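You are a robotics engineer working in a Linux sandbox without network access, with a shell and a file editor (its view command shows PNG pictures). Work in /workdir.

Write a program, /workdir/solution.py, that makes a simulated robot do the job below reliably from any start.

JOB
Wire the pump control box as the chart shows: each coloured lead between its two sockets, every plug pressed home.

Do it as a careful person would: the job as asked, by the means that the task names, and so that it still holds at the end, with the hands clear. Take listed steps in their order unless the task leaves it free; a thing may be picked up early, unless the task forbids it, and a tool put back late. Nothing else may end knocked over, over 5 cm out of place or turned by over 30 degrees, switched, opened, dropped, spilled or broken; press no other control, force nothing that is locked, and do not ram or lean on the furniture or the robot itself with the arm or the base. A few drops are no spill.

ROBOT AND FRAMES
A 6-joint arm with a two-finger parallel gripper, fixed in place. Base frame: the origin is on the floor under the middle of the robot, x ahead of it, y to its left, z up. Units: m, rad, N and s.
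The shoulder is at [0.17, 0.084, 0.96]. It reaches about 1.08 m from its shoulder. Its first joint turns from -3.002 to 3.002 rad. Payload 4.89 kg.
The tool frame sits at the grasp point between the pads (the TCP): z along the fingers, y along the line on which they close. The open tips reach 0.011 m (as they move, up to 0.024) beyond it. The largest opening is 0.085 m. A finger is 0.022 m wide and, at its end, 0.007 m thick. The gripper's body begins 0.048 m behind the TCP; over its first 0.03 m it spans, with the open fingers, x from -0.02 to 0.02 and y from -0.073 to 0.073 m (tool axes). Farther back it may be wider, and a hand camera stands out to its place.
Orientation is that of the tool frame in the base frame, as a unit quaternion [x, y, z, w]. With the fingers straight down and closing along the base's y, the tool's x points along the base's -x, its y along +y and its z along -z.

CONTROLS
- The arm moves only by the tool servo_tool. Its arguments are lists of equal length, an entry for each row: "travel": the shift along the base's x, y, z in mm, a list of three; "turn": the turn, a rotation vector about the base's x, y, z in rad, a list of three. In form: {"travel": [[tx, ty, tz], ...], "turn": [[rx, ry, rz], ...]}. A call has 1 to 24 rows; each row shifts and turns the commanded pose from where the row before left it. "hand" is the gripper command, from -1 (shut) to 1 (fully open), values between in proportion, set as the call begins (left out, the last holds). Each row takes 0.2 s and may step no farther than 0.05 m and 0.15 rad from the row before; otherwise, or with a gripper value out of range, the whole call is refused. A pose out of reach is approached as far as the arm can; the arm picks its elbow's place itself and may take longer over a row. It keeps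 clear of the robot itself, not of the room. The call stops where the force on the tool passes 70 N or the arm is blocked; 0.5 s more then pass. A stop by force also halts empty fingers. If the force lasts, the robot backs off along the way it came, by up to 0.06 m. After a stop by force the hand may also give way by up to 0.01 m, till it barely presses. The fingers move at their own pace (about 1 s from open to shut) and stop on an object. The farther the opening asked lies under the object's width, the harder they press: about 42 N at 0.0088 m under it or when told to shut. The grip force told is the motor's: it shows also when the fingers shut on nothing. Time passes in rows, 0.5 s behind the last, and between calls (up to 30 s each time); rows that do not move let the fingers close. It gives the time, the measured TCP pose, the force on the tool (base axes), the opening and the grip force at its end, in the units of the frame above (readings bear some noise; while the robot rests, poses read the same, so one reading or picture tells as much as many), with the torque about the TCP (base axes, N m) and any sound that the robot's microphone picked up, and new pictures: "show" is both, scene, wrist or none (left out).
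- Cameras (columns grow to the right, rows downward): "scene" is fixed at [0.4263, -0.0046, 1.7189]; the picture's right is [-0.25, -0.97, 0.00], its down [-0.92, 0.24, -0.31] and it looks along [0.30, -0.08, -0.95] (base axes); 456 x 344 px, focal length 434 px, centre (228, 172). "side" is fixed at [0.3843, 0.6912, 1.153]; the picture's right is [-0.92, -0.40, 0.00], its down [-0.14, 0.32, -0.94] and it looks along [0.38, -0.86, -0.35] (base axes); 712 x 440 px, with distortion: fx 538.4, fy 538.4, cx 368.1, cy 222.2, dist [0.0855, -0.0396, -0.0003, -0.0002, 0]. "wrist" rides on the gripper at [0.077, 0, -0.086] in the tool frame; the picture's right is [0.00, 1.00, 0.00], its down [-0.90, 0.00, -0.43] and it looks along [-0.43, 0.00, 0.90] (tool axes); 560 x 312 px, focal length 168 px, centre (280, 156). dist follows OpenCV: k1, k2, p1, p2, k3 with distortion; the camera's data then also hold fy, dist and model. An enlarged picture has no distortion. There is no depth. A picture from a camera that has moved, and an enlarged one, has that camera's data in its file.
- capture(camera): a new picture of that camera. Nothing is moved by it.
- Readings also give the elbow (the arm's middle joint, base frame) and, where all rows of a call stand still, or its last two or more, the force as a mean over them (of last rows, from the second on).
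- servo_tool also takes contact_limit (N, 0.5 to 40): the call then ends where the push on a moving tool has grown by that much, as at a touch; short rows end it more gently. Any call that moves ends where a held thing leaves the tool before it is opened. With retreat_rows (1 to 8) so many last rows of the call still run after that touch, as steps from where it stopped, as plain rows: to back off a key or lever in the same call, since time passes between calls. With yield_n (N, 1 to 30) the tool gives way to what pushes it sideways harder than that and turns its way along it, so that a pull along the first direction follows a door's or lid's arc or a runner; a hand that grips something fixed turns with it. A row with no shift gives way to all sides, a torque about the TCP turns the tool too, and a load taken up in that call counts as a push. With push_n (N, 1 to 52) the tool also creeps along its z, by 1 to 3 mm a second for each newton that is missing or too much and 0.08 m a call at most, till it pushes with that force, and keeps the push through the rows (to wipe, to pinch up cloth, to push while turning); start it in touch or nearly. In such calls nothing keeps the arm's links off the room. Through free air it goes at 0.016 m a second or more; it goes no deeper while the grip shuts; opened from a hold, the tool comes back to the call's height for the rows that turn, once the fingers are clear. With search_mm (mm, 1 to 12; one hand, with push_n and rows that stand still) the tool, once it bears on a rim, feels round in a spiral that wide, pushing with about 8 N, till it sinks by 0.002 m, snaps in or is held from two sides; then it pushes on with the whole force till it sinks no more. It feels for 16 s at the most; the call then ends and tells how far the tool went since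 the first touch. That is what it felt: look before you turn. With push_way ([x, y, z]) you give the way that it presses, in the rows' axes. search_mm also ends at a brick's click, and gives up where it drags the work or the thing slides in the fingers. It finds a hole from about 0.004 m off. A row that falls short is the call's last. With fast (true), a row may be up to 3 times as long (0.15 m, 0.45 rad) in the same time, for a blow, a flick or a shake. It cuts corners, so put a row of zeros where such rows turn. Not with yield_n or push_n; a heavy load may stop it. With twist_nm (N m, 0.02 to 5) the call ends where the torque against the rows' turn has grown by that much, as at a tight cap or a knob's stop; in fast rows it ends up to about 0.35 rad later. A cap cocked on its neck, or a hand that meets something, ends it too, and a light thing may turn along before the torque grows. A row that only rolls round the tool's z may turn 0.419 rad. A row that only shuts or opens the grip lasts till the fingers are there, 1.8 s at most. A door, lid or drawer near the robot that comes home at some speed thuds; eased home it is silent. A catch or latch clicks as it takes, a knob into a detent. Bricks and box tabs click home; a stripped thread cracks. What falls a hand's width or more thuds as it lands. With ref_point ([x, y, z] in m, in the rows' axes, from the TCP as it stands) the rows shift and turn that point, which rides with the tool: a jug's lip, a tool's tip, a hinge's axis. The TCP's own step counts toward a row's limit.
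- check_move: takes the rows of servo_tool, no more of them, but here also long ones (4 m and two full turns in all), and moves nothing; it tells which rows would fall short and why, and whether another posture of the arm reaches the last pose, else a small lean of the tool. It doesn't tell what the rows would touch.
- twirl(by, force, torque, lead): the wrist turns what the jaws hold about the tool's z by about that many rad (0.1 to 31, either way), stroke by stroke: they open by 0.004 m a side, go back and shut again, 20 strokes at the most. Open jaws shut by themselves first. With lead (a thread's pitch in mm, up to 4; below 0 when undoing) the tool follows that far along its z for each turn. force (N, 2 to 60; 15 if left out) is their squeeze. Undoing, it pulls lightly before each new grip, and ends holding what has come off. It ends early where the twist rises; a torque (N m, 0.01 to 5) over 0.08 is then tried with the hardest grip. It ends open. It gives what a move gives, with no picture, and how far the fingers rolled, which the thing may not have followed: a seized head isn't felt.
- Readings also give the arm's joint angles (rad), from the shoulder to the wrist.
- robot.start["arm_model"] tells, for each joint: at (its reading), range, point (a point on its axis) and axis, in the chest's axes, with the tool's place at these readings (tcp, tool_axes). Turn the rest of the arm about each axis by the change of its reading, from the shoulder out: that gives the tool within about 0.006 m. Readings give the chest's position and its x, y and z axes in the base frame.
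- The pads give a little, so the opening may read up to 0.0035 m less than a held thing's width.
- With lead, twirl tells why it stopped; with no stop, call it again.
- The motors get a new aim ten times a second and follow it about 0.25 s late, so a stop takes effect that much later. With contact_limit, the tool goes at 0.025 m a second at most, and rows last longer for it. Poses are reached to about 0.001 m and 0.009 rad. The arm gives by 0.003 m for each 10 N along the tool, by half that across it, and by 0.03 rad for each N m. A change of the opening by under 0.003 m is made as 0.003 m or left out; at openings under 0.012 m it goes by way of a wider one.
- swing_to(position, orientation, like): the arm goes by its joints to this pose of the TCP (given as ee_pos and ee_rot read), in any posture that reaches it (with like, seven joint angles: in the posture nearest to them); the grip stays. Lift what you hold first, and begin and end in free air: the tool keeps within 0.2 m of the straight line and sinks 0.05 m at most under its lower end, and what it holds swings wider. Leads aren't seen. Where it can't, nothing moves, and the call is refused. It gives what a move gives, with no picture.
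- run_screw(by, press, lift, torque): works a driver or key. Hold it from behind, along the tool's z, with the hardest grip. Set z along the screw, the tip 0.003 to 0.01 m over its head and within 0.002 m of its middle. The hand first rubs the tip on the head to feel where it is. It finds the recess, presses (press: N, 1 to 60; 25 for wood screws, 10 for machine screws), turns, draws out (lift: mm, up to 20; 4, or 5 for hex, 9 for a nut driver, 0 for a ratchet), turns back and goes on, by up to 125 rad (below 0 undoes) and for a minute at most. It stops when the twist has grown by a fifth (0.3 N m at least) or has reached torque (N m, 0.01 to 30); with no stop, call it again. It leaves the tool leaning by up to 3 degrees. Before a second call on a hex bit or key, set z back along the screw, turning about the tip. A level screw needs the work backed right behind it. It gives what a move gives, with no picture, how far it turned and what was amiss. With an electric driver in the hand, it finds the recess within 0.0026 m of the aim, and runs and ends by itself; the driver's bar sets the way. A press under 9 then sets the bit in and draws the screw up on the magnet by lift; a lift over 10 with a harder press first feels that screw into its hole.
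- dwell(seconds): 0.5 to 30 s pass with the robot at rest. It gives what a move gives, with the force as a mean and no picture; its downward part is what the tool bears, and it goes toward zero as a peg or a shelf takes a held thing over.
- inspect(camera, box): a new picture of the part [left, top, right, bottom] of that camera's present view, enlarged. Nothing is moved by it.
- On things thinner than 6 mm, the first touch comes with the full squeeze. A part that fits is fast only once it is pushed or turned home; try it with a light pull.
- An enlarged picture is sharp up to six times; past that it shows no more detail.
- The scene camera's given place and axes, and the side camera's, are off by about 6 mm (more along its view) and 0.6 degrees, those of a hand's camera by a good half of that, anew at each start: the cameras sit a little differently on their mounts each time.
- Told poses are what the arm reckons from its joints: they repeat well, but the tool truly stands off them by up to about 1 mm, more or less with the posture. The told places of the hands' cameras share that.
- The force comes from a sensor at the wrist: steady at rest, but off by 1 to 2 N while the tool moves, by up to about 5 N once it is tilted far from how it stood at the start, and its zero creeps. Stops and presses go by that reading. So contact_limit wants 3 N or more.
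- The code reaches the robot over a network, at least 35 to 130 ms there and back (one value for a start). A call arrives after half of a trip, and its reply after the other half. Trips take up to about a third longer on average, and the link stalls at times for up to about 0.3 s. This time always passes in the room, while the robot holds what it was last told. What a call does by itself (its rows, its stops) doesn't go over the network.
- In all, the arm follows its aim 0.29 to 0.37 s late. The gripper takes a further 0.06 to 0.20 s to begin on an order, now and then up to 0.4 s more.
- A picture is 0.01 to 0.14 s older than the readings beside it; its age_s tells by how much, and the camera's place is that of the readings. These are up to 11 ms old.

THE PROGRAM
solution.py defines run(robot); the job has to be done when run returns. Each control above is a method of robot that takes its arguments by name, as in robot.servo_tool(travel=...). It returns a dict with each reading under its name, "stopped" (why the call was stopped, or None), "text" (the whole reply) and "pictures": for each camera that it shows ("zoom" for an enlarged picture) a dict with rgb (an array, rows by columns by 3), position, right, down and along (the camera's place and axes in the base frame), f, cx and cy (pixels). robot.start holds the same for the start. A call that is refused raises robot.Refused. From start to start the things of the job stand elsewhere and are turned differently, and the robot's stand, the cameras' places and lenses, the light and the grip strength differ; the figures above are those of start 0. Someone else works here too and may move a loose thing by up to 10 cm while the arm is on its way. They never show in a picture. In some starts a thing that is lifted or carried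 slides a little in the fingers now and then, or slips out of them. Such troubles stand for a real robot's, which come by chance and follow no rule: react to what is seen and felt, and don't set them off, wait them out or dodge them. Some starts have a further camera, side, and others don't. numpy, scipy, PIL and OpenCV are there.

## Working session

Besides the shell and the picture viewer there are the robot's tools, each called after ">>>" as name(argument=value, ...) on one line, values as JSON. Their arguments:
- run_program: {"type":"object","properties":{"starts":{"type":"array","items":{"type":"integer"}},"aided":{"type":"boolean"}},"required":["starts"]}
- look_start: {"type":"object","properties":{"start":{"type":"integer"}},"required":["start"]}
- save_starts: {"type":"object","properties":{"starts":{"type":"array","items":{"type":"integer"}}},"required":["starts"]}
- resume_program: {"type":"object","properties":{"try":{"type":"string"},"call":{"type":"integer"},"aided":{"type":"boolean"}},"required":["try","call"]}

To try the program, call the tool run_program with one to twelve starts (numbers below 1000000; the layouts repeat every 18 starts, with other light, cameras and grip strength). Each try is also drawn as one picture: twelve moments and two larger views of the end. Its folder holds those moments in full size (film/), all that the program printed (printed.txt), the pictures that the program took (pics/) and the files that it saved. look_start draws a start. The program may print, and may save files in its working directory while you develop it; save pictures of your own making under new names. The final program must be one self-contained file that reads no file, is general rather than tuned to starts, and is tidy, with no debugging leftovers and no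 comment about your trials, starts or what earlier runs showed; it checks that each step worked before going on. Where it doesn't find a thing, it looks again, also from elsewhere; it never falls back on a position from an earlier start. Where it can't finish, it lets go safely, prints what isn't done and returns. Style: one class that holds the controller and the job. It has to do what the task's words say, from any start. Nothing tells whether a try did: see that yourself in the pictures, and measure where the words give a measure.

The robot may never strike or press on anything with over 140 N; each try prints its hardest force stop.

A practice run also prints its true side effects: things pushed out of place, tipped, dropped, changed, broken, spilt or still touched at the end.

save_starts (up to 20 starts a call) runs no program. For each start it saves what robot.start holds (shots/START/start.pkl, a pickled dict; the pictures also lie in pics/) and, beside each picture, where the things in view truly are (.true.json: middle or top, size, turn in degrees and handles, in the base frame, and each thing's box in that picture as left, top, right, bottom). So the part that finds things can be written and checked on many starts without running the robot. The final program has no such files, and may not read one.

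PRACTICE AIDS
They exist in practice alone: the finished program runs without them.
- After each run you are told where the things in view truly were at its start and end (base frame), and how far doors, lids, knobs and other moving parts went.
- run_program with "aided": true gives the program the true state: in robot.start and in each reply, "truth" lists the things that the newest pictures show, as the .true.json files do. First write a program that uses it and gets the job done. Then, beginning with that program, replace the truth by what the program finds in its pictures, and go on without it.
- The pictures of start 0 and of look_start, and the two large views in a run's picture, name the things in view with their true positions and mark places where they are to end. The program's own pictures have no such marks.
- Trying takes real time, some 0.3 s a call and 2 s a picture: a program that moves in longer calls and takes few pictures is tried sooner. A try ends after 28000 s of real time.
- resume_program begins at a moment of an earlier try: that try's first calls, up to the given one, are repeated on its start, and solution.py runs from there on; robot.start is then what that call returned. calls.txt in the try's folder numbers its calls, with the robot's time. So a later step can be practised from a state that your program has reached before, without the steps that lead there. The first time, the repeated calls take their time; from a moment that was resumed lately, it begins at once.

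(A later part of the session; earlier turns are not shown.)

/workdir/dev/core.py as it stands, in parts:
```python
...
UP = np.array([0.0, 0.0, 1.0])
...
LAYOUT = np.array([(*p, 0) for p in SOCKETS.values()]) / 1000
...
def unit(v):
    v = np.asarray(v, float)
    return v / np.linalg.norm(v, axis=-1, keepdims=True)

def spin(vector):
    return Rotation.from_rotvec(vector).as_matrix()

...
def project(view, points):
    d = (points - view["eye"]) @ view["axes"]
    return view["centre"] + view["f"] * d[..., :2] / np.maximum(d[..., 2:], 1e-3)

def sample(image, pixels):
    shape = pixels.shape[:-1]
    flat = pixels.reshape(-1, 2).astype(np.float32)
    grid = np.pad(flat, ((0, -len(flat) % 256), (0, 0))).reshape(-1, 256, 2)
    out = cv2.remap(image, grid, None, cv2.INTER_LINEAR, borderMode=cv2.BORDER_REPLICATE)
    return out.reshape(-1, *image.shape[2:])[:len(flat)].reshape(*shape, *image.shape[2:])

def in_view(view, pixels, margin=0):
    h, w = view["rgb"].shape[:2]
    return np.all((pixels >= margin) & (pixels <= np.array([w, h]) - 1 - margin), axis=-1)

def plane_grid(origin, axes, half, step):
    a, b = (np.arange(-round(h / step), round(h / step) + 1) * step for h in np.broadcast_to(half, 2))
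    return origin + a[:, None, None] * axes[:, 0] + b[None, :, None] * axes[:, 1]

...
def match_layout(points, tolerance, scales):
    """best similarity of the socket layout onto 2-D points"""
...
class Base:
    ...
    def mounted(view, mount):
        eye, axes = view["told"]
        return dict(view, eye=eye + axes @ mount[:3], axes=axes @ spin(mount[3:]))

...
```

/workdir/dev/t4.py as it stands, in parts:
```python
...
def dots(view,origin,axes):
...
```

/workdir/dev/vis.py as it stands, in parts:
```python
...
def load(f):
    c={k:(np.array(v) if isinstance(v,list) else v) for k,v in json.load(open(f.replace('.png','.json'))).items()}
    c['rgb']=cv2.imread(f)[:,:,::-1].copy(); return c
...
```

View /workdir/dev/m1.png

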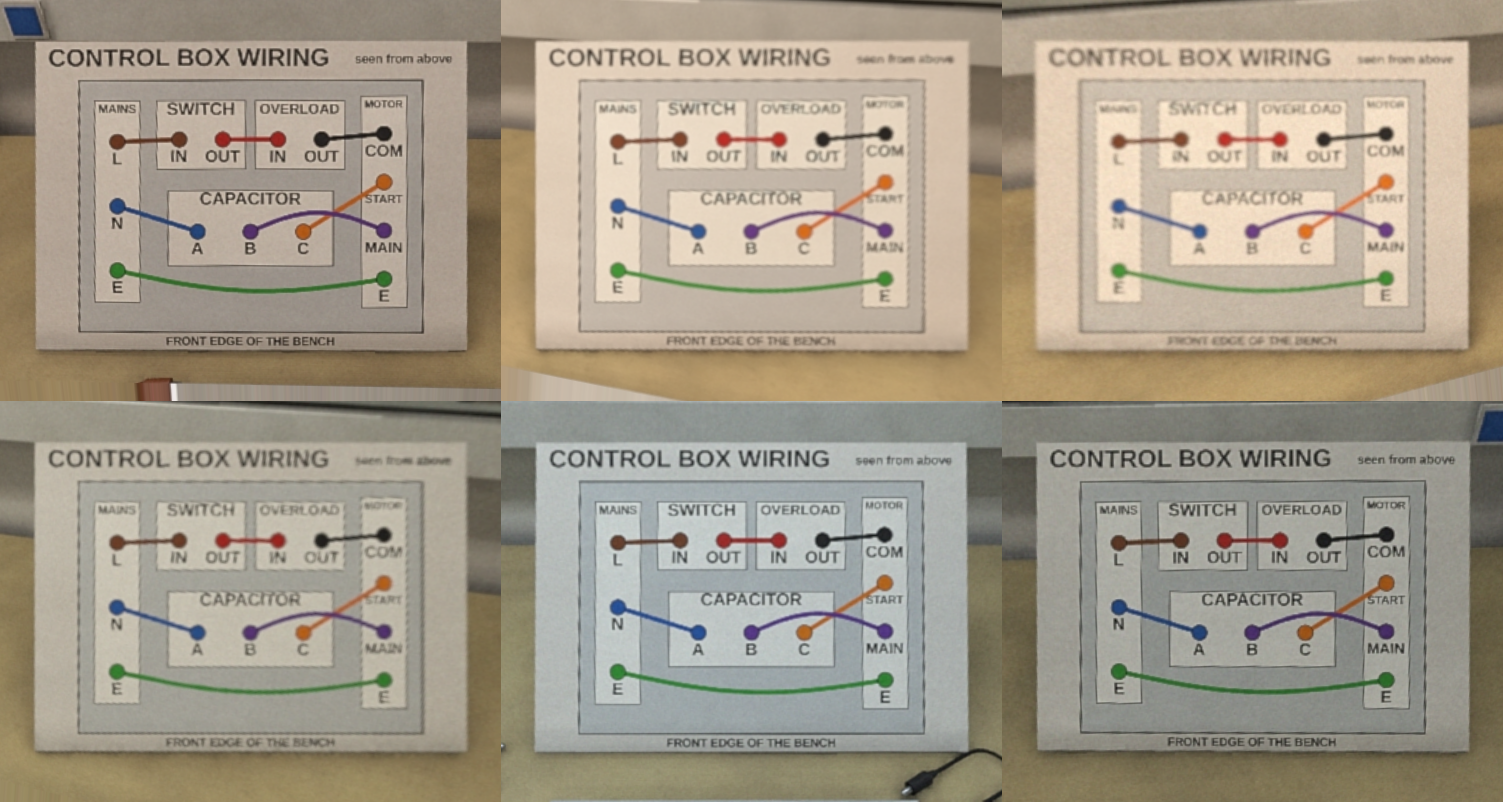

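```bash
cd /workdir/dev; cat > t5.py <<'E'
exec(open('t4.py').read().split('ims=[]')[0])
import json,re
np.set_printoptions(linewidth=200,precision=2,suppress=True)
rows={}
for f in sorted(glob.glob('../runs/00[89]*/data2.pkl')):
    D=pickle.load(open(f,'rb')); b=Base(R); b.mount=D['mount']; b.box=D['box']
    v=b.mounted(D['chart'],b.mount); best=[]
    for yaw in (-0.2,0,0.2):
        axes=spin(UP*(b.box[3]+yaw))@spin([0,-np.radians(60),0])
        o=b.box[:3]+spin(UP*b.box[3])@[0.27,0,0.08]
        P,sc=dots(v,o,axes)
        pairs=match_layout(((P-o)@axes)[:,:2],0.01,(0.8,1.6))
        if len(pairs)>len(best): best=pairs; PP=P; ax=axes; ss=sc
    s,k=np.array(best).T; seen=project(v,PP[k])
    fit=least_squares(lambda x:(project(v,x[:3]+LAYOUT[s]*1.135@(spin(x[3:])@ax).T)-seen).ravel(),np.r_[o,0,0,0])
    A=spin(fit.x[3:])@ax
    blur=cv2.blur(v['rgb'],(3,3))
    col=sample(blur,project(v,fit.x[:3]+LAYOUT*1.135@A.T))
    white=np.median(sample(blur,project(v,fit.x[:3]+np.array([[u,w,0] for u in np.linspace(-.1,.1,9) for w in (-.19,.19)])@A.T)),0)
    wb=white/white.mean()
    n=int(re.search(r'start(\d+)',f).group(1)); print(n,white)
    for nm,i in zip('brown blue green red black orange purple'.split(),(0,1,2,4,6,8,9)): rows.setdefault('dot '+nm,[]).append(col[i]/white)
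    T=json.load(open(f'../shots/{n}/pics/000_scene.true.json'))['things']
    for t in T:
        if 'plug' in t['name']:
            for v in D['over']:
                v=b.mounted(v,b.mount); u=project(v,np.array(t['centre']))
                if in_view(v,u,10):
                    tab=np.median(v['rgb'].reshape(-1,3),0); rows.setdefault('table',[]).append(tab/wb)
                    rows.setdefault(t['name'],[]).append(sample(cv2.blur(v['rgb'],(5,5)),u[None])[0]/wb/(tab/wb).mean())
for k,v in rows.items():
    v=np.array(v); c=v/v.sum(1,keepdims=True); print(f'{k:12s}',np.median(v,0),v.std(0),'chroma',np.median(c,0),c.std(0).round(3), len(v))
E
python3 t5.py 2>&1 | grep -v Warn
```

```text
0 [177.44 162.41 147.56]
17 [217.29 197.58 176.9 ]
1 [224.82 203.49 179.79]
12 [179.81 172.19 156.85]
13 [176.09 180.39 178.14]
15 [154.95 153.64 144.53]
3 [194.01 176.39 155.98]
4 [248.89 229.95 204.82]
5 [200.71 186.42 170.92]
7 [183.58 175.57 163.37]
8 [168.46 156.66 141.66]
9 [187.6  168.61 146.76]
dot brown    [0.59 0.36 0.26] [0.02 0.01 0.01] chroma [0.49 0.3  0.21] [0.01 0.   0.01] 12
dot blue     [0.24 0.45 0.85] [0.01 0.01 0.02] chroma [0.15 0.29 0.55] [0.01 0.   0.01] 12
dot green    [0.29 0.72 0.29] [0.01 0.01 0.01] chroma [0.22 0.55 0.23] [0.01 0.01 0.  ] 12
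dot red      [0.87 0.24 0.23] [0.02 0.01 0.01] chroma [0.64 0.18 0.17] [0.01 0.01 0.01] 12
dot black    [0.22 0.22 0.23] [0.02 0.02 0.02] chroma [0.33 0.33 0.34] [0.01 0.   0.01] 12
dot orange   [1.   0.55 0.16] [0.01 0.01 0.01] chroma [0.58 0.32 0.1 ] [0.01 0.   0.01] 12
dot purple   [0.47 0.3  0.72] [0.01 0.01 0.01] chroma [0.32 0.2  0.48] [0. 0. 0.] 12
table        [150.79 143.25 118.04] [18.61 17.68 15.3 ] chroma [0.37 0.35 0.28] [0. 0. 0.] 145
brown plug   [0.86 0.57 0.45] [0.05 0.05 0.06] chroma [0.46 0.3  0.24] [0.01 0.   0.01] 24
red plug     [1.18 0.41 0.41] [0.05 0.03 0.03] chroma [0.59 0.21 0.2 ] [0.01 0.   0.01] 41
blue plug    [0.4  0.65 1.17] [0.02 0.03 0.04] chroma [0.18 0.29 0.52] [0.01 0.   0.01] 30
green plug   [0.47 0.99 0.49] [0.03 0.04 0.03] chroma [0.24 0.51 0.25] [0.   0.01 0.  ] 25
black plug   [0.44 0.45 0.47] [0.05 0.05 0.06] chroma [0.33 0.33 0.34] [0. 0. 0.] 25
```

```bash
cd /workdir/dev; cat > plugs.py <<'E'
from core import *
COLOURS = {"brown": (0.49, 0.30, 0.21), "red": (0.64, 0.18, 0.18), "orange": (0.58, 0.32, 0.10), "green": (0.22, 0.55, 0.23),
           "blue": (0.15, 0.29, 0.56), "purple": (0.32, 0.20, 0.48), "black": (0.333, 0.333, 0.334)}
BENCH_TINTS = ((0.37, 0.35, 0.28), (0.40, 0.36, 0.24), (0.47, 0.38, 0.15))
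# along (mm from shoulder), radius, angle round the rim, normal (along, sideways)
def outline():
    rows = [(s, 6.5, 0, 0, 1) for s in (2, 5, 8, 11, 14, 17, 20, 22.5)]
    rows += [(29, 3.6, 0, 0, 1), (32, 3.0, 0, 0, 1), (36, 2.0, 0, 0, 1)]
    rows += [(0, 6.2, -a, -1, 0.3) for a in (35, 50, 60)]
    rows += [(23.5, 6.2, 35, 1, 0.6)]
    rows = np.array(rows + [(s, r, 180 - a, t, -n) for s, r, a, t, n in rows], float)
    return rows[:, 0] / 1000, rows[:, 1] / 1000, np.radians(rows[:, 2]), unit(rows[:, 3:])
OUTLINE = outline()

def colour_map(rgb, white, colour):
    rgb = cv2.GaussianBlur(rgb, (0, 0), 0.8) / (white / white.mean())
    level = rgb.mean(-1)
    tint = (rgb - level[..., None]) / (3 * level[..., None] + 15)
    def distance(reference):
        reference = np.float32(reference) - np.float32(1 / 3)
        share = np.clip(tint @ reference / (reference @ reference + 1e-9), 0.7, 1.25)
        return np.linalg.norm(tint - share[..., None] * reference, axis=-1)
    others = [c for name, c in COLOURS.items() if name != colour] + list(BENCH_TINTS)
    if colour == "black":
        bright = np.percentile(level, 75)
        dark = np.clip(np.log(0.75 * bright / (level + 1)) / np.log(2.0), 0, 1)
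        others = others[:6]
        return np.float32(dark * np.clip(0.5 + (np.min([distance(c) for c in others], 0) - distance(COLOURS[colour])) / 0.04, 0, 1))
    return np.float32(np.clip(0.5 + (np.min([distance(c) for c in others], 0) - distance(COLOURS[colour])) / 0.04, 0, 1))

def plug_score(view, shoulder, axis, margin):
    """shoulder (N,3), axis (N,3) from the pin to the cable"""
    along, radius, angle, normal = OUTLINE
    sight = unit(shoulder + 0.012 * axis - view["eye"])
    side = unit(np.cross(axis, sight) + 1e-9)
    lengthwise = np.cross(sight, side)
    rim = np.cross(axis, side)
    rim *= np.sign(np.sum(rim * lengthwise, -1, keepdims=True))
    basis = np.stack([shoulder, axis, side, rim, lengthwise], 1).astype(np.float32)
    edge = np.column_stack([np.ones_like(along), along, radius * np.cos(angle), radius * np.sin(angle), 0 * along])
    out = np.column_stack([0 * along, 0 * along, normal[:, 1], 0 * along, normal[:, 0]])
    core = np.array([[1, s, 0, 0, 0] for s in (0.003, 0.009, 0.015, 0.021, 0.027)])
    weights = np.vstack([edge - out * np.minimum(margin, radius)[:, None], edge + out * margin, core]).astype(np.float32)
    pixels = project(view, weights @ basis)
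    values = sample(view["map"], pixels)
    n = len(along)
    seen = in_view(view, pixels)
    contrast = (values[:, :n] - values[:, n:2 * n]) * (seen[:, :n] & seen[:, n:2 * n])
    return 0.75 * contrast.mean(1) + 0.25 * (values * seen)[:, 2 * n:].mean(1) 

def fit_plug(views, middle, axis, flat=False, spread=(0.002, 0.15), margins=(2, 1.5, 1.2, 1, 0.8, 0.6, 0.5, 0.5)):
    rng = np.random.default_rng(0)
    mean = np.r_[middle, axis]
    cov = np.diag(np.repeat(spread, 3) ** 2 * (np.tile([1, 1, 0], 2) if flat else 1))
    for margin in margins:
        x = rng.multivariate_normal(mean, cov, 400)
        x[:, 3:] = unit(x[:, 3:])
        score = np.mean([plug_score(v, x[:, :3] - 0.012 * x[:, 3:], x[:, 3:], margin / 1000) for v in views], 0)
        elite = x[np.argsort(-score)[:40]]
        mean, cov = elite.mean(0), 1.3 * np.cov(elite.T)
    axis = unit(mean[3:])
    shoulder = mean[:3] - 0.012 * axis
    return shoulder, axis, [float(plug_score(v, shoulder[None], axis[None], 0.0015)[0]) for v in views]

def find_plugs(views, points, flat, most=4):
    depth = []
    for view in views:
        inside = cv2.distanceTransform(np.uint8(view["map"] > 0.5), cv2.DIST_L2, 5)
        pixels = project(view, points)
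        scale = (points - view["eye"]) @ view["axes"][:, 2] / view["f"]
        depth.append(sample(inside, pixels) * scale * in_view(view, pixels))
    depth = np.array(depth)
    thick = np.minimum(depth, 0.006).mean(0) - np.maximum(depth.min(0) - 0.009, 0)
    order = np.argsort(-thick)
    seeds = points[order[thick[order] > 0.0033]]
    seeds = seeds[np.sort(np.unique(np.round(seeds / 0.004), axis=0, return_index=True)[1])][:400]
    if not len(seeds):
        return []
    k = np.arange(24 if flat else 120)
    z = 0 * k if flat else 1 - (2 * k + 1) / len(k)
    a = k * (np.pi / 12 if flat else 2.39996)
    axes = np.column_stack([np.sqrt(1 - z * z) * np.cos(a), np.sqrt(1 - z * z) * np.sin(a), z])
    middle, axis = np.repeat(seeds, len(axes), 0), np.tile(axes, (len(seeds), 1))
    score = np.mean([plug_score(v, middle - 0.012 * axis, axis, 0.0025) for v in views], 0)
    found = []
    for _ in range(most):
        i = np.argmax(score)
        if score[i] < 0.3:
            break
        found.append(fit_plug(views, middle[i], axis[i], flat))
        score[(np.linalg.norm(middle - middle[i], axis=1) < 0.013) & (axis @ axis[i] > 0)] = 0
    found.sort(key=lambda plug: -np.mean(plug[2]))
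    return [p for i, p in enumerate(found) if all(np.linalg.norm(p[0] + 0.012 * p[1] - q[0] - 0.012 * q[1]) > 0.012 for q in found[:i])]
E
cat > t6.py <<'E'
from plugs import *
import pickle,glob,json,re,time
class R: start={}
W={0:[177,162,148],17:[217,198,177],1:[225,203,180],12:[180,172,157],13:[176,180,178],15:[155,154,145],3:[194,176,156],4:[249,230,205],5:[201,186,171],7:[184,176,163],8:[168,157,142],9:[188,169,147]}
for f in sorted(glob.glob('../runs/00[89]*/data2.pkl')):
    D=pickle.load(open(f,'rb')); b=Base(R); b.mount=D['mount']; b.box=D['box']
    n=int(re.search(r'start(\d+)',f).group(1)); t0=time.time()
    T=json.load(open(f'../shots/{n}/pics/000_scene.true.json'))['things']
    Rb=spin(UP*b.box[3])
    g=plane_grid(b.box[:3]-UP*0.0355,Rb,(0.35,0.55),0.002).reshape(-1,3)
    l=(g-b.box[:3])@Rb; g=g[(abs(l[:,0]+.004)>0.115)|(abs(l[:,1])>0.155)]
    out=f'{n}: '
    for c in COLOURS:
        res=[]
        for v in D['over']:
            v=b.mounted(v,b.mount); v['map']=colour_map(v['rgb'],np.float32(W[n]),c)
            res+=find_plugs([v],g[in_view(v,project(v,g))],True)
        res.sort(key=lambda p:-p[2][0]); res=[p for i,p in enumerate(res) if all(np.linalg.norm(p[0]-q[0])>0.012 for q in res[:i])]
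        out+=f' {c}['
        for p in res[:3]:
            tt=[t for t in T if t['name']==c+' plug']
            e=''
            if tt:
                t=min(tt,key=lambda t:np.linalg.norm(t['centre']-p[0])); d=(p[0]+p[1]*0.0115-t['centre'])
                e=f'/{np.linalg.norm(d[:2])*1000:.0f}/{(np.degrees(np.arctan2(p[1][1],p[1][0]))-t["yaw"])%180-90:.0f}'
            out+=f'{p[2][0]:.2f}{e} '
        out+=']'
    print(out,round(time.time()-t0,1))
E
python3 t6.py
```

```text
0:  brown[1.00/1/1 0.99/1/1 ] red[0.98/1/-0 0.98/1/1 ] orange[0.98 0.98 ] green[1.00/1/-1 1.00/1/-1 0.66/394/8 ] blue[0.99/1/-0 0.93/1/-1 0.40/372/47 ] purple[1.00 0.99 ] black[0.75/4/-1 0.59/239/-14 0.56/224/15 ] 4.7
17:  brown[0.99/3/1 0.99/3/2 0.46/88/-11 ] red[0.89/3/-1 0.87/3/-1 ] orange[0.92 0.84 ] green[0.99/3/-0 0.98/2/0 0.51/595/54 ] blue[0.98/2/-0 0.83/3/0 ] purple[1.00 0.98 ] black[0.84/2/-0 0.83/2/0 0.59/376/-10 ] 3.5
1:  brown[0.98/1/0 0.97/0/0 0.46/559/3 ] red[0.89/1/-2 0.86/1/1 ] orange[0.94 0.94 ] green[0.99/0/-0 0.98/1/-1 ] blue[0.92/1/2 0.84/1/-3 ] purple[0.96 0.90 ] black[0.79/1/-0 0.64/165/1 0.60/452/-1 ] 3.0
12:  brown[0.99/1/1 0.98/0/1 0.47/526/5 ] red[0.87/0/4 0.76/1/6 ] orange[0.94 0.93 ] green[1.00/1/-0 1.00/1/-0 ] blue[0.99/1/-0 0.97/1/0 ] purple[0.99 0.99 ] black[0.88/1/-1 0.86/1/-1 0.58/401/-24 ] 3.9
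13:  brown[0.98/1/1 0.98/2/2 ] red[0.86/1/3 0.84/1/2 ] orange[0.91 0.90 ] green[1.00/0/0 0.99/1/-0 0.57/416/13 ] blue[0.97/1/0 0.96/0/6 ] purple[0.99 0.96 ] black[0.57/635/51 0.56/237/69 0.56/483/-30 ] 3.8
15:  brown[1.00/2/0 0.99/2/1 ] red[0.97/2/0 0.96/2/-1 ] orange[0.90 0.82 0.55 ] green[1.00/2/-1 1.00/2/-3 0.69/626/-19 ] blue[1.00/1/0 1.00/2/-0 ] purple[0.99 0.99 ] black[0.90/2/-0 0.90/2/0 0.62/285/-54 ] 4.4
3:  brown[0.99/1/1 0.92/1/-0 ] red[0.93/1/0 0.89/1/3 ] orange[0.96 0.96 ] green[1.00/0/0 1.00/0/1 0.63/459/-1 ] blue[0.99/1/0 0.83/1/-1 ] purple[0.98 0.98 ] black[0.82/2/1 0.77/2/0 0.58/483/-29 ] 4.9
4:  brown[0.97/2/1 0.96/1/1 ] red[0.98/2/2 0.97/1/2 ] orange[0.99 0.98 ] green[1.00/0/0 0.99/1/-0 0.65/432/-4 ] blue[0.98/0/0 0.96/1/0 ] purple[1.00 1.00 ] black[0.75/383/39 0.60/316/-10 0.57/420/31 ] 5.4
5:  brown[0.99/1/1 0.99/1/0 ] red[0.99/1/-0 0.92/1/2 ] orange[0.99 0.97 ] green[1.00/1/0 1.00/1/0 ] blue[1.00/1/0 1.00/1/1 ] purple[0.99 0.98 ] black[0.83/4/-1 0.81/4/-1 0.60/141/-38 ] 4.8
7:  brown[1.00/1/2 1.00/0/1 ] red[0.94/1/1 0.89/0/-2 ] orange[0.98 0.98 ] green[1.00/2/-1 1.00/2/1 ] blue[1.00/1/1 0.96/1/0 ] purple[1.00 0.99 ] black[0.87/2/-1 0.72/349/-4 0.57/349/37 ] 4.5
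8:  brown[1.00/0/1 0.99/1/2 0.53/49/-26 ] red[0.92/0/1 0.88/1/-1 ] orange[0.89 0.75 ] green[1.00/0/-0 0.96/1/1 0.44/530/15 ] blue[0.98/1/0 0.98/1/0 ] purple[0.99 0.98 ] black[0.79/2/-1 0.66/2/-0 0.59/441/-30 ] 4.5
9:  brown[0.97/1/1 0.96/1/1 ] red[0.94/2/0 0.88/2/-3 ] orange[0.94 0.91 0.62 ] green[1.00/1/-1 1.00/1/-0 0.65/425/17 ] blue[0.90/1/3 0.88/2/-1 ] purple[0.99 0.99 ] black[0.60/394/44 0.56/163/-55 0.56/78/71 ] 4.5
```

```bash
cd /workdir; ls -la . dev runs; cat dev/core.py
```

```text
.:
total 32
drwxr-xr-x  7 agent agent 4096 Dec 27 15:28 .
drwxr-xr-x 22 root  root  4096 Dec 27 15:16 ..
drwxr-xr-x  3 agent agent 4096 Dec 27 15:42 dev
drwxr-xr-x  2 agent agent 4096 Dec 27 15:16 pics
drwxr-xr-x 20 agent agent 4096 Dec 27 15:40 runs
drwxr-xr-x 20 agent agent 4096 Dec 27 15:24 shots
-rw-r--r--  1 agent agent 1297 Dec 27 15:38 solution.py
drwxr-xr-x  3 agent agent 4096 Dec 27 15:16 start0

dev:
total 4952
drwxr-xr-x 3 agent agent    4096 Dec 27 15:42 .
drwxr-xr-x 7 agent agent    4096 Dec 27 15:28 ..
drwxr-xr-x 2 agent agent    4096 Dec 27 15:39 __pycache__
-rw-r--r-- 1 agent agent    8275 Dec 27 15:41 core.py
-rwxr-xr-x 1 agent agent     203 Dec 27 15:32 last.sh
-rw-r--r-- 1 agent agent    2796 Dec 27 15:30 lib.py
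-rw-r--r-- 1 agent agent 1633900 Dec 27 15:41 m1.png
-rw-r--r-- 1 agent agent 3361767 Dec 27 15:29 m2.png
-rw-r--r-- 1 agent agent     785 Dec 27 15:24 mont.py
-rw-r--r-- 1 agent agent    5331 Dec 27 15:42 plugs.py
-rw-r--r-- 1 agent agent     356 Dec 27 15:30 t1.py
-rw-r--r-- 1 agent agent     550 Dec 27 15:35 t2.py
-rw-r--r-- 1 agent agent    1336 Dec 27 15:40 t3.py
-rw-r--r-- 1 agent agent    1787 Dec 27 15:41 t4.py
-rw-r--r-- 1 agent agent    1908 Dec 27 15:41 t5.py
-rw-r--r-- 1 agent agent    1536 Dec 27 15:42 t6.py
-rw-r--r-- 1 agent agent     802 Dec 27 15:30 vis.py

runs:
total 80
drwxr-xr-x 20 agent agent 4096 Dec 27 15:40 .
drwxr-xr-x  7 agent agent 4096 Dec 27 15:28 ..
drwxr-xr-x  4 agent agent 4096 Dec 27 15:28 002_start0
drwxr-xr-x  4 agent agent 4096 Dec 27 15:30 003_start0
drwxr-xr-x  4 agent agent 4096 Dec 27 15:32 004_start0
drwxr-xr-x  4 agent agent 4096 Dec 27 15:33 005_start0
drwxr-xr-x  4 agent agent 4096 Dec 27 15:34 006_start0
drwxr-xr-x  4 agent agent 4096 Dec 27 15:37 007_start0
drwxr-xr-x  4 agent agent 4096 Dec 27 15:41 008_start0
drwxr-xr-x  4 agent agent 4096 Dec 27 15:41 008_start17
drwxr-xr-x  4 agent agent 4096 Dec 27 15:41 009_start1
drwxr-xr-x  4 agent agent 4096 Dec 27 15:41 009_start12
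drwxr-xr-x  4 agent agent 4096 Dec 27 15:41 009_start13
drwxr-xr-x  4 agent agent 4096 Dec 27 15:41 009_start15
drwxr-xr-x  4 agent agent 4096 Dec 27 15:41 009_start3
drwxr-xr-x  4 agent agent 4096 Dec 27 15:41 009_start4
drwxr-xr-x  4 agent agent 4096 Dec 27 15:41 009_start5
drwxr-xr-x  4 agent agent 4096 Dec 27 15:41 009_start7
drwxr-xr-x  4 agent agent 4096 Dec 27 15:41 009_start8
drwxr-xr-x  4 agent agent 4096 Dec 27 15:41 009_start9
import cv2
import numpy as np
from scipy.optimize import least_squares, linear_sum_assignment
from scipy.spatial.transform import Rotation

UP = np.array([0.0, 0.0, 1.0])
SOCKETS = {
    "mains L": (51, 116), "mains N": (-5, 116), "mains E": (-61, 116),
    "switch IN": (53, 62), "switch OUT": (53, 24), "overload IN": (53, -24), "overload OUT": (53, -62),
    "motor COM": (58, -116), "motor START": (16, -116), "motor MAIN": (-26, -116), "motor E": (-68, -116),
    "capacitor A": (-27, 46), "capacitor B": (-27, 0), "capacitor C": (-27, -46)}
LAYOUT = np.array([(*p, 0) for p in SOCKETS.values()]) / 1000
EYE = np.array([0.077, 0, -0.086])

def unit(v):
    v = np.asarray(v, float)
    return v / np.linalg.norm(v, axis=-1, keepdims=True)

def spin(vector):
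    return Rotation.from_rotvec(vector).as_matrix()

def frame(z, x):
    z = unit(z)
    x = unit(x - z * np.dot(x, z))
    return np.column_stack([x, np.cross(z, x), z])

def project(view, points):
    d = (points - view["eye"]) @ view["axes"]
    return view["centre"] + view["f"] * d[..., :2] / np.maximum(d[..., 2:], 1e-3)

def sample(image, pixels):
    shape = pixels.shape[:-1]
    flat = pixels.reshape(-1, 2).astype(np.float32)
    grid = np.pad(flat, ((0, -len(flat) % 256), (0, 0))).reshape(-1, 256, 2)
    out = cv2.remap(image, grid, None, cv2.INTER_LINEAR, borderMode=cv2.BORDER_REPLICATE)
    return out.reshape(-1, *image.shape[2:])[:len(flat)].reshape(*shape, *image.shape[2:])

def in_view(view, pixels, margin=0):
    h, w = view["rgb"].shape[:2]
    return np.all((pixels >= margin) & (pixels <= np.array([w, h]) - 1 - margin), axis=-1)

def plane_grid(origin, axes, half, step):
    a, b = (np.arange(-round(h / step), round(h / step) + 1) * step for h in np.broadcast_to(half, 2))
    return origin + a[:, None, None] * axes[:, 0] + b[None, :, None] * axes[:, 1]

def peaks(score, threshold, size, most):
    rows, cols = np.nonzero((score >= cv2.dilate(score, np.ones((size, size)))) & (score > threshold))
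    order = np.argsort(-score[rows, cols])[:most]
    return rows[order], cols[order]

def ring_score(view, grid, step):
    pixels = project(view, grid)
    rgb = sample(view["rgb"], pixels)
    yellow = (rgb[..., :2].mean(-1) - rgb[..., 2]) / (rgb.mean(-1) + 40)
    n = round(0.008 / step)
    r = np.hypot(*np.mgrid[-n:n + 1, -n:n + 1]) * step
    ring = np.clip((0.001 - abs(r - 0.005)) / max(step, 0.0005) + 0.5, 0, 1).astype(np.float32)
    score = np.pad(cv2.matchTemplate(yellow, ring, cv2.TM_CCOEFF_NORMED), n)
    return score * in_view(view, pixels, 8)

def match_layout(points, tolerance, scales):
    """best similarity of the socket layout onto 2-D points"""
    z, m = points @ [1, 1j], LAYOUT[:, :2] @ [1, 1j]
    if len(z) < 5:
        return []
    i, j = np.triu_indices(len(z), 1)
    k, l = np.nonzero(abs(m[:, None] - m) > 0.1)
    turn = (z[j] - z[i])[:, None] / (m[l] - m[k])
    shift = z[i][:, None] - turn * m[k]
    ok = (abs(turn) > scales[0]) & (abs(turn) < scales[1])
    if not ok.any():
        return []
    placed = (turn[ok][:, None] * m + shift[ok][:, None]).astype(np.complex64)
    gap = np.full(placed.shape, np.inf, np.float32)
    for point in z.astype(np.complex64):
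        np.minimum(gap, abs(placed - point), out=gap)
    best = np.argmax(np.clip(1 - (gap / tolerance) ** 2, 0, 1).sum(1))
    return [(s, np.argmin(abs(z - placed[best, s]))) for s in np.nonzero(gap[best] < tolerance)[0]]


class Base:
    def __init__(self, robot):
        self.robot = robot
        self.state = robot.start
        self.mount = np.zeros(6)

    @property
    def pose(self):
        return np.array(self.state["ee_pos"]), Rotation.from_quat(self.state["ee_rot"]).as_matrix()

    def servo(self, poses, **options):
        p, R = self.pose
        travel, turn = [], []
        for p2, R2 in poses:
            rotvec = Rotation.from_matrix(R2 @ R.T).as_rotvec()
            n = int(max(1, np.ceil(np.linalg.norm(p2 - p) / 0.045), np.ceil(np.linalg.norm(rotvec) / 0.14)))
            travel += [((p2 - p) / n * 1000).tolist()] * n
            turn += [(rotvec / n).tolist()] * n
            p, R = p2, R2
        for i in range(0, len(travel), 24):
            self.state = self.robot.servo_tool(travel=travel[i:i + 24], turn=turn[i:i + 24], **options)
            if self.state["stopped"]:
                return False
        return True

    def view_of(self, picture):
        p, R = self.pose
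        view = {"rgb": picture["rgb"].astype(np.float32), "f": picture["f"], "tool": (p, R),
                "centre": np.array([picture["cx"], picture["cy"]]) - 0.5,
                "told": (np.array(picture["position"]), np.column_stack([picture[k] for k in ("right", "down", "along")]))}
        return self.mounted(view, self.mount)

    @staticmethod
    def mounted(view, mount):
        eye, axes = view["told"]
        return dict(view, eye=eye + axes @ mount[:3], axes=axes @ spin(mount[3:]))

    def picture(self, point, half):
        p, R = self.pose
        lens = self.robot.start["pictures"]["wrist"]
        h, w = lens["rgb"].shape[:2]
        d = (point - p - R @ EYE) @ R @ np.array([[0, -0.9026, -0.4305], [1, 0, 0], [0, -0.4305, 0.9026]])
        size = np.clip(half * lens["f"] / d[2], h / 12, h / 2) * np.array([w / h, 1])
        middle = np.clip([lens["cx"], lens["cy"]] + lens["f"] * d[:2] / d[2], size, [w, h] - size)
        box = np.round(np.r_[middle - size, middle + size]).astype(int).tolist()
        return self.view_of(self.robot.inspect(camera="wrist", box=box)["pictures"]["zoom"])

    @staticmethod
    def view_pose(point, side, elevation, distance):
        e = np.radians(elevation)
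        back = np.cos(e) * side + np.sin(e) * UP
        e += np.radians(10)
        R = frame(-np.cos(e) * side - np.sin(e) * UP, np.sin(e) * side - np.cos(e) * UP)
        return point + back * distance - R @ EYE, R

    def socket_points(self, box=None):
        box = self.box if box is None else box
        return box[:3] + LAYOUT @ spin(UP * box[3]).T

    def spot_box(self, view, near):
        grid = plane_grid(near, np.eye(3), 0.3, 0.0008)
        rows, cols = peaks(ring_score(view, grid, 0.0008), 0.35, 15, 30)
        points = grid[rows, cols]
        pairs = match_layout(points[:, :2], 0.003, (0.7, 1.4))
        if len(pairs) < 7:
            return None
        s, k = np.array(pairs).T
        a, b = LAYOUT[s, :2] @ [1, 1j], points[k, :2] @ [1, 1j]
        yaw = np.angle(np.sum((b - b.mean()) * np.conj(a - a.mean())))
        seen = project(view, points[k])
        return least_squares(lambda box: (project(view, self.socket_points(box)[s]) - seen).ravel(),
                             np.r_[points[k].mean(0), yaw]).x

    def find_ring(self, view, point, reach=0.006):
        step = 0.00025
        grid = plane_grid(point, np.eye(3), reach + 0.008, step)
        score = ring_score(view, grid, step)
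        r, c = np.unravel_index(np.argmax(score), score.shape)
        if score[r, c] < 0.5 or score[r - 1:r + 2, c - 1:c + 2].min() <= 0:
            return None
        offset = [0.5 * (a - b) / (a - 2 * score[r, c] + b - 1e-9) * step
                  for a, b in (score[[r - 1, r + 1], c], score[r, [c - 1, c + 1]])]
        return grid[r, c] + [*offset, 0]

    def calibrate(self, views):
        for reach in (0.012, 0.004):
            found = []
            for view in views:
                view = self.mounted(view, self.mount)
                rings = [(s, self.find_ring(view, p, reach)) for s, p in enumerate(self.socket_points())]
                rings = [(s, p) for s, p in rings if p is not None]
                if rings:
                    found.append((view, [s for s, _ in rings], project(view, np.array([p for _, p in rings]))))
            def misfit(x):
                sockets = self.socket_points(x[6:])
                errors = [((project(self.mounted(v, x[:6]), sockets[s]) - seen) * 250 / v["f"]).ravel() for v, s, seen in found]
                return np.concatenate(errors + [x[:3] / 0.003, x[3:6] / 0.006])
            fit = least_squares(misfit, np.r_[self.mount, self.box], loss="soft_l1", x_scale=0.01)
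            self.mount, self.box = fit.x[:6], fit.x[6:]
        self.found=found
        return len(fit.fun) // 2 - 3, np.sqrt(np.mean(fit.fun[:-6] ** 2))
```

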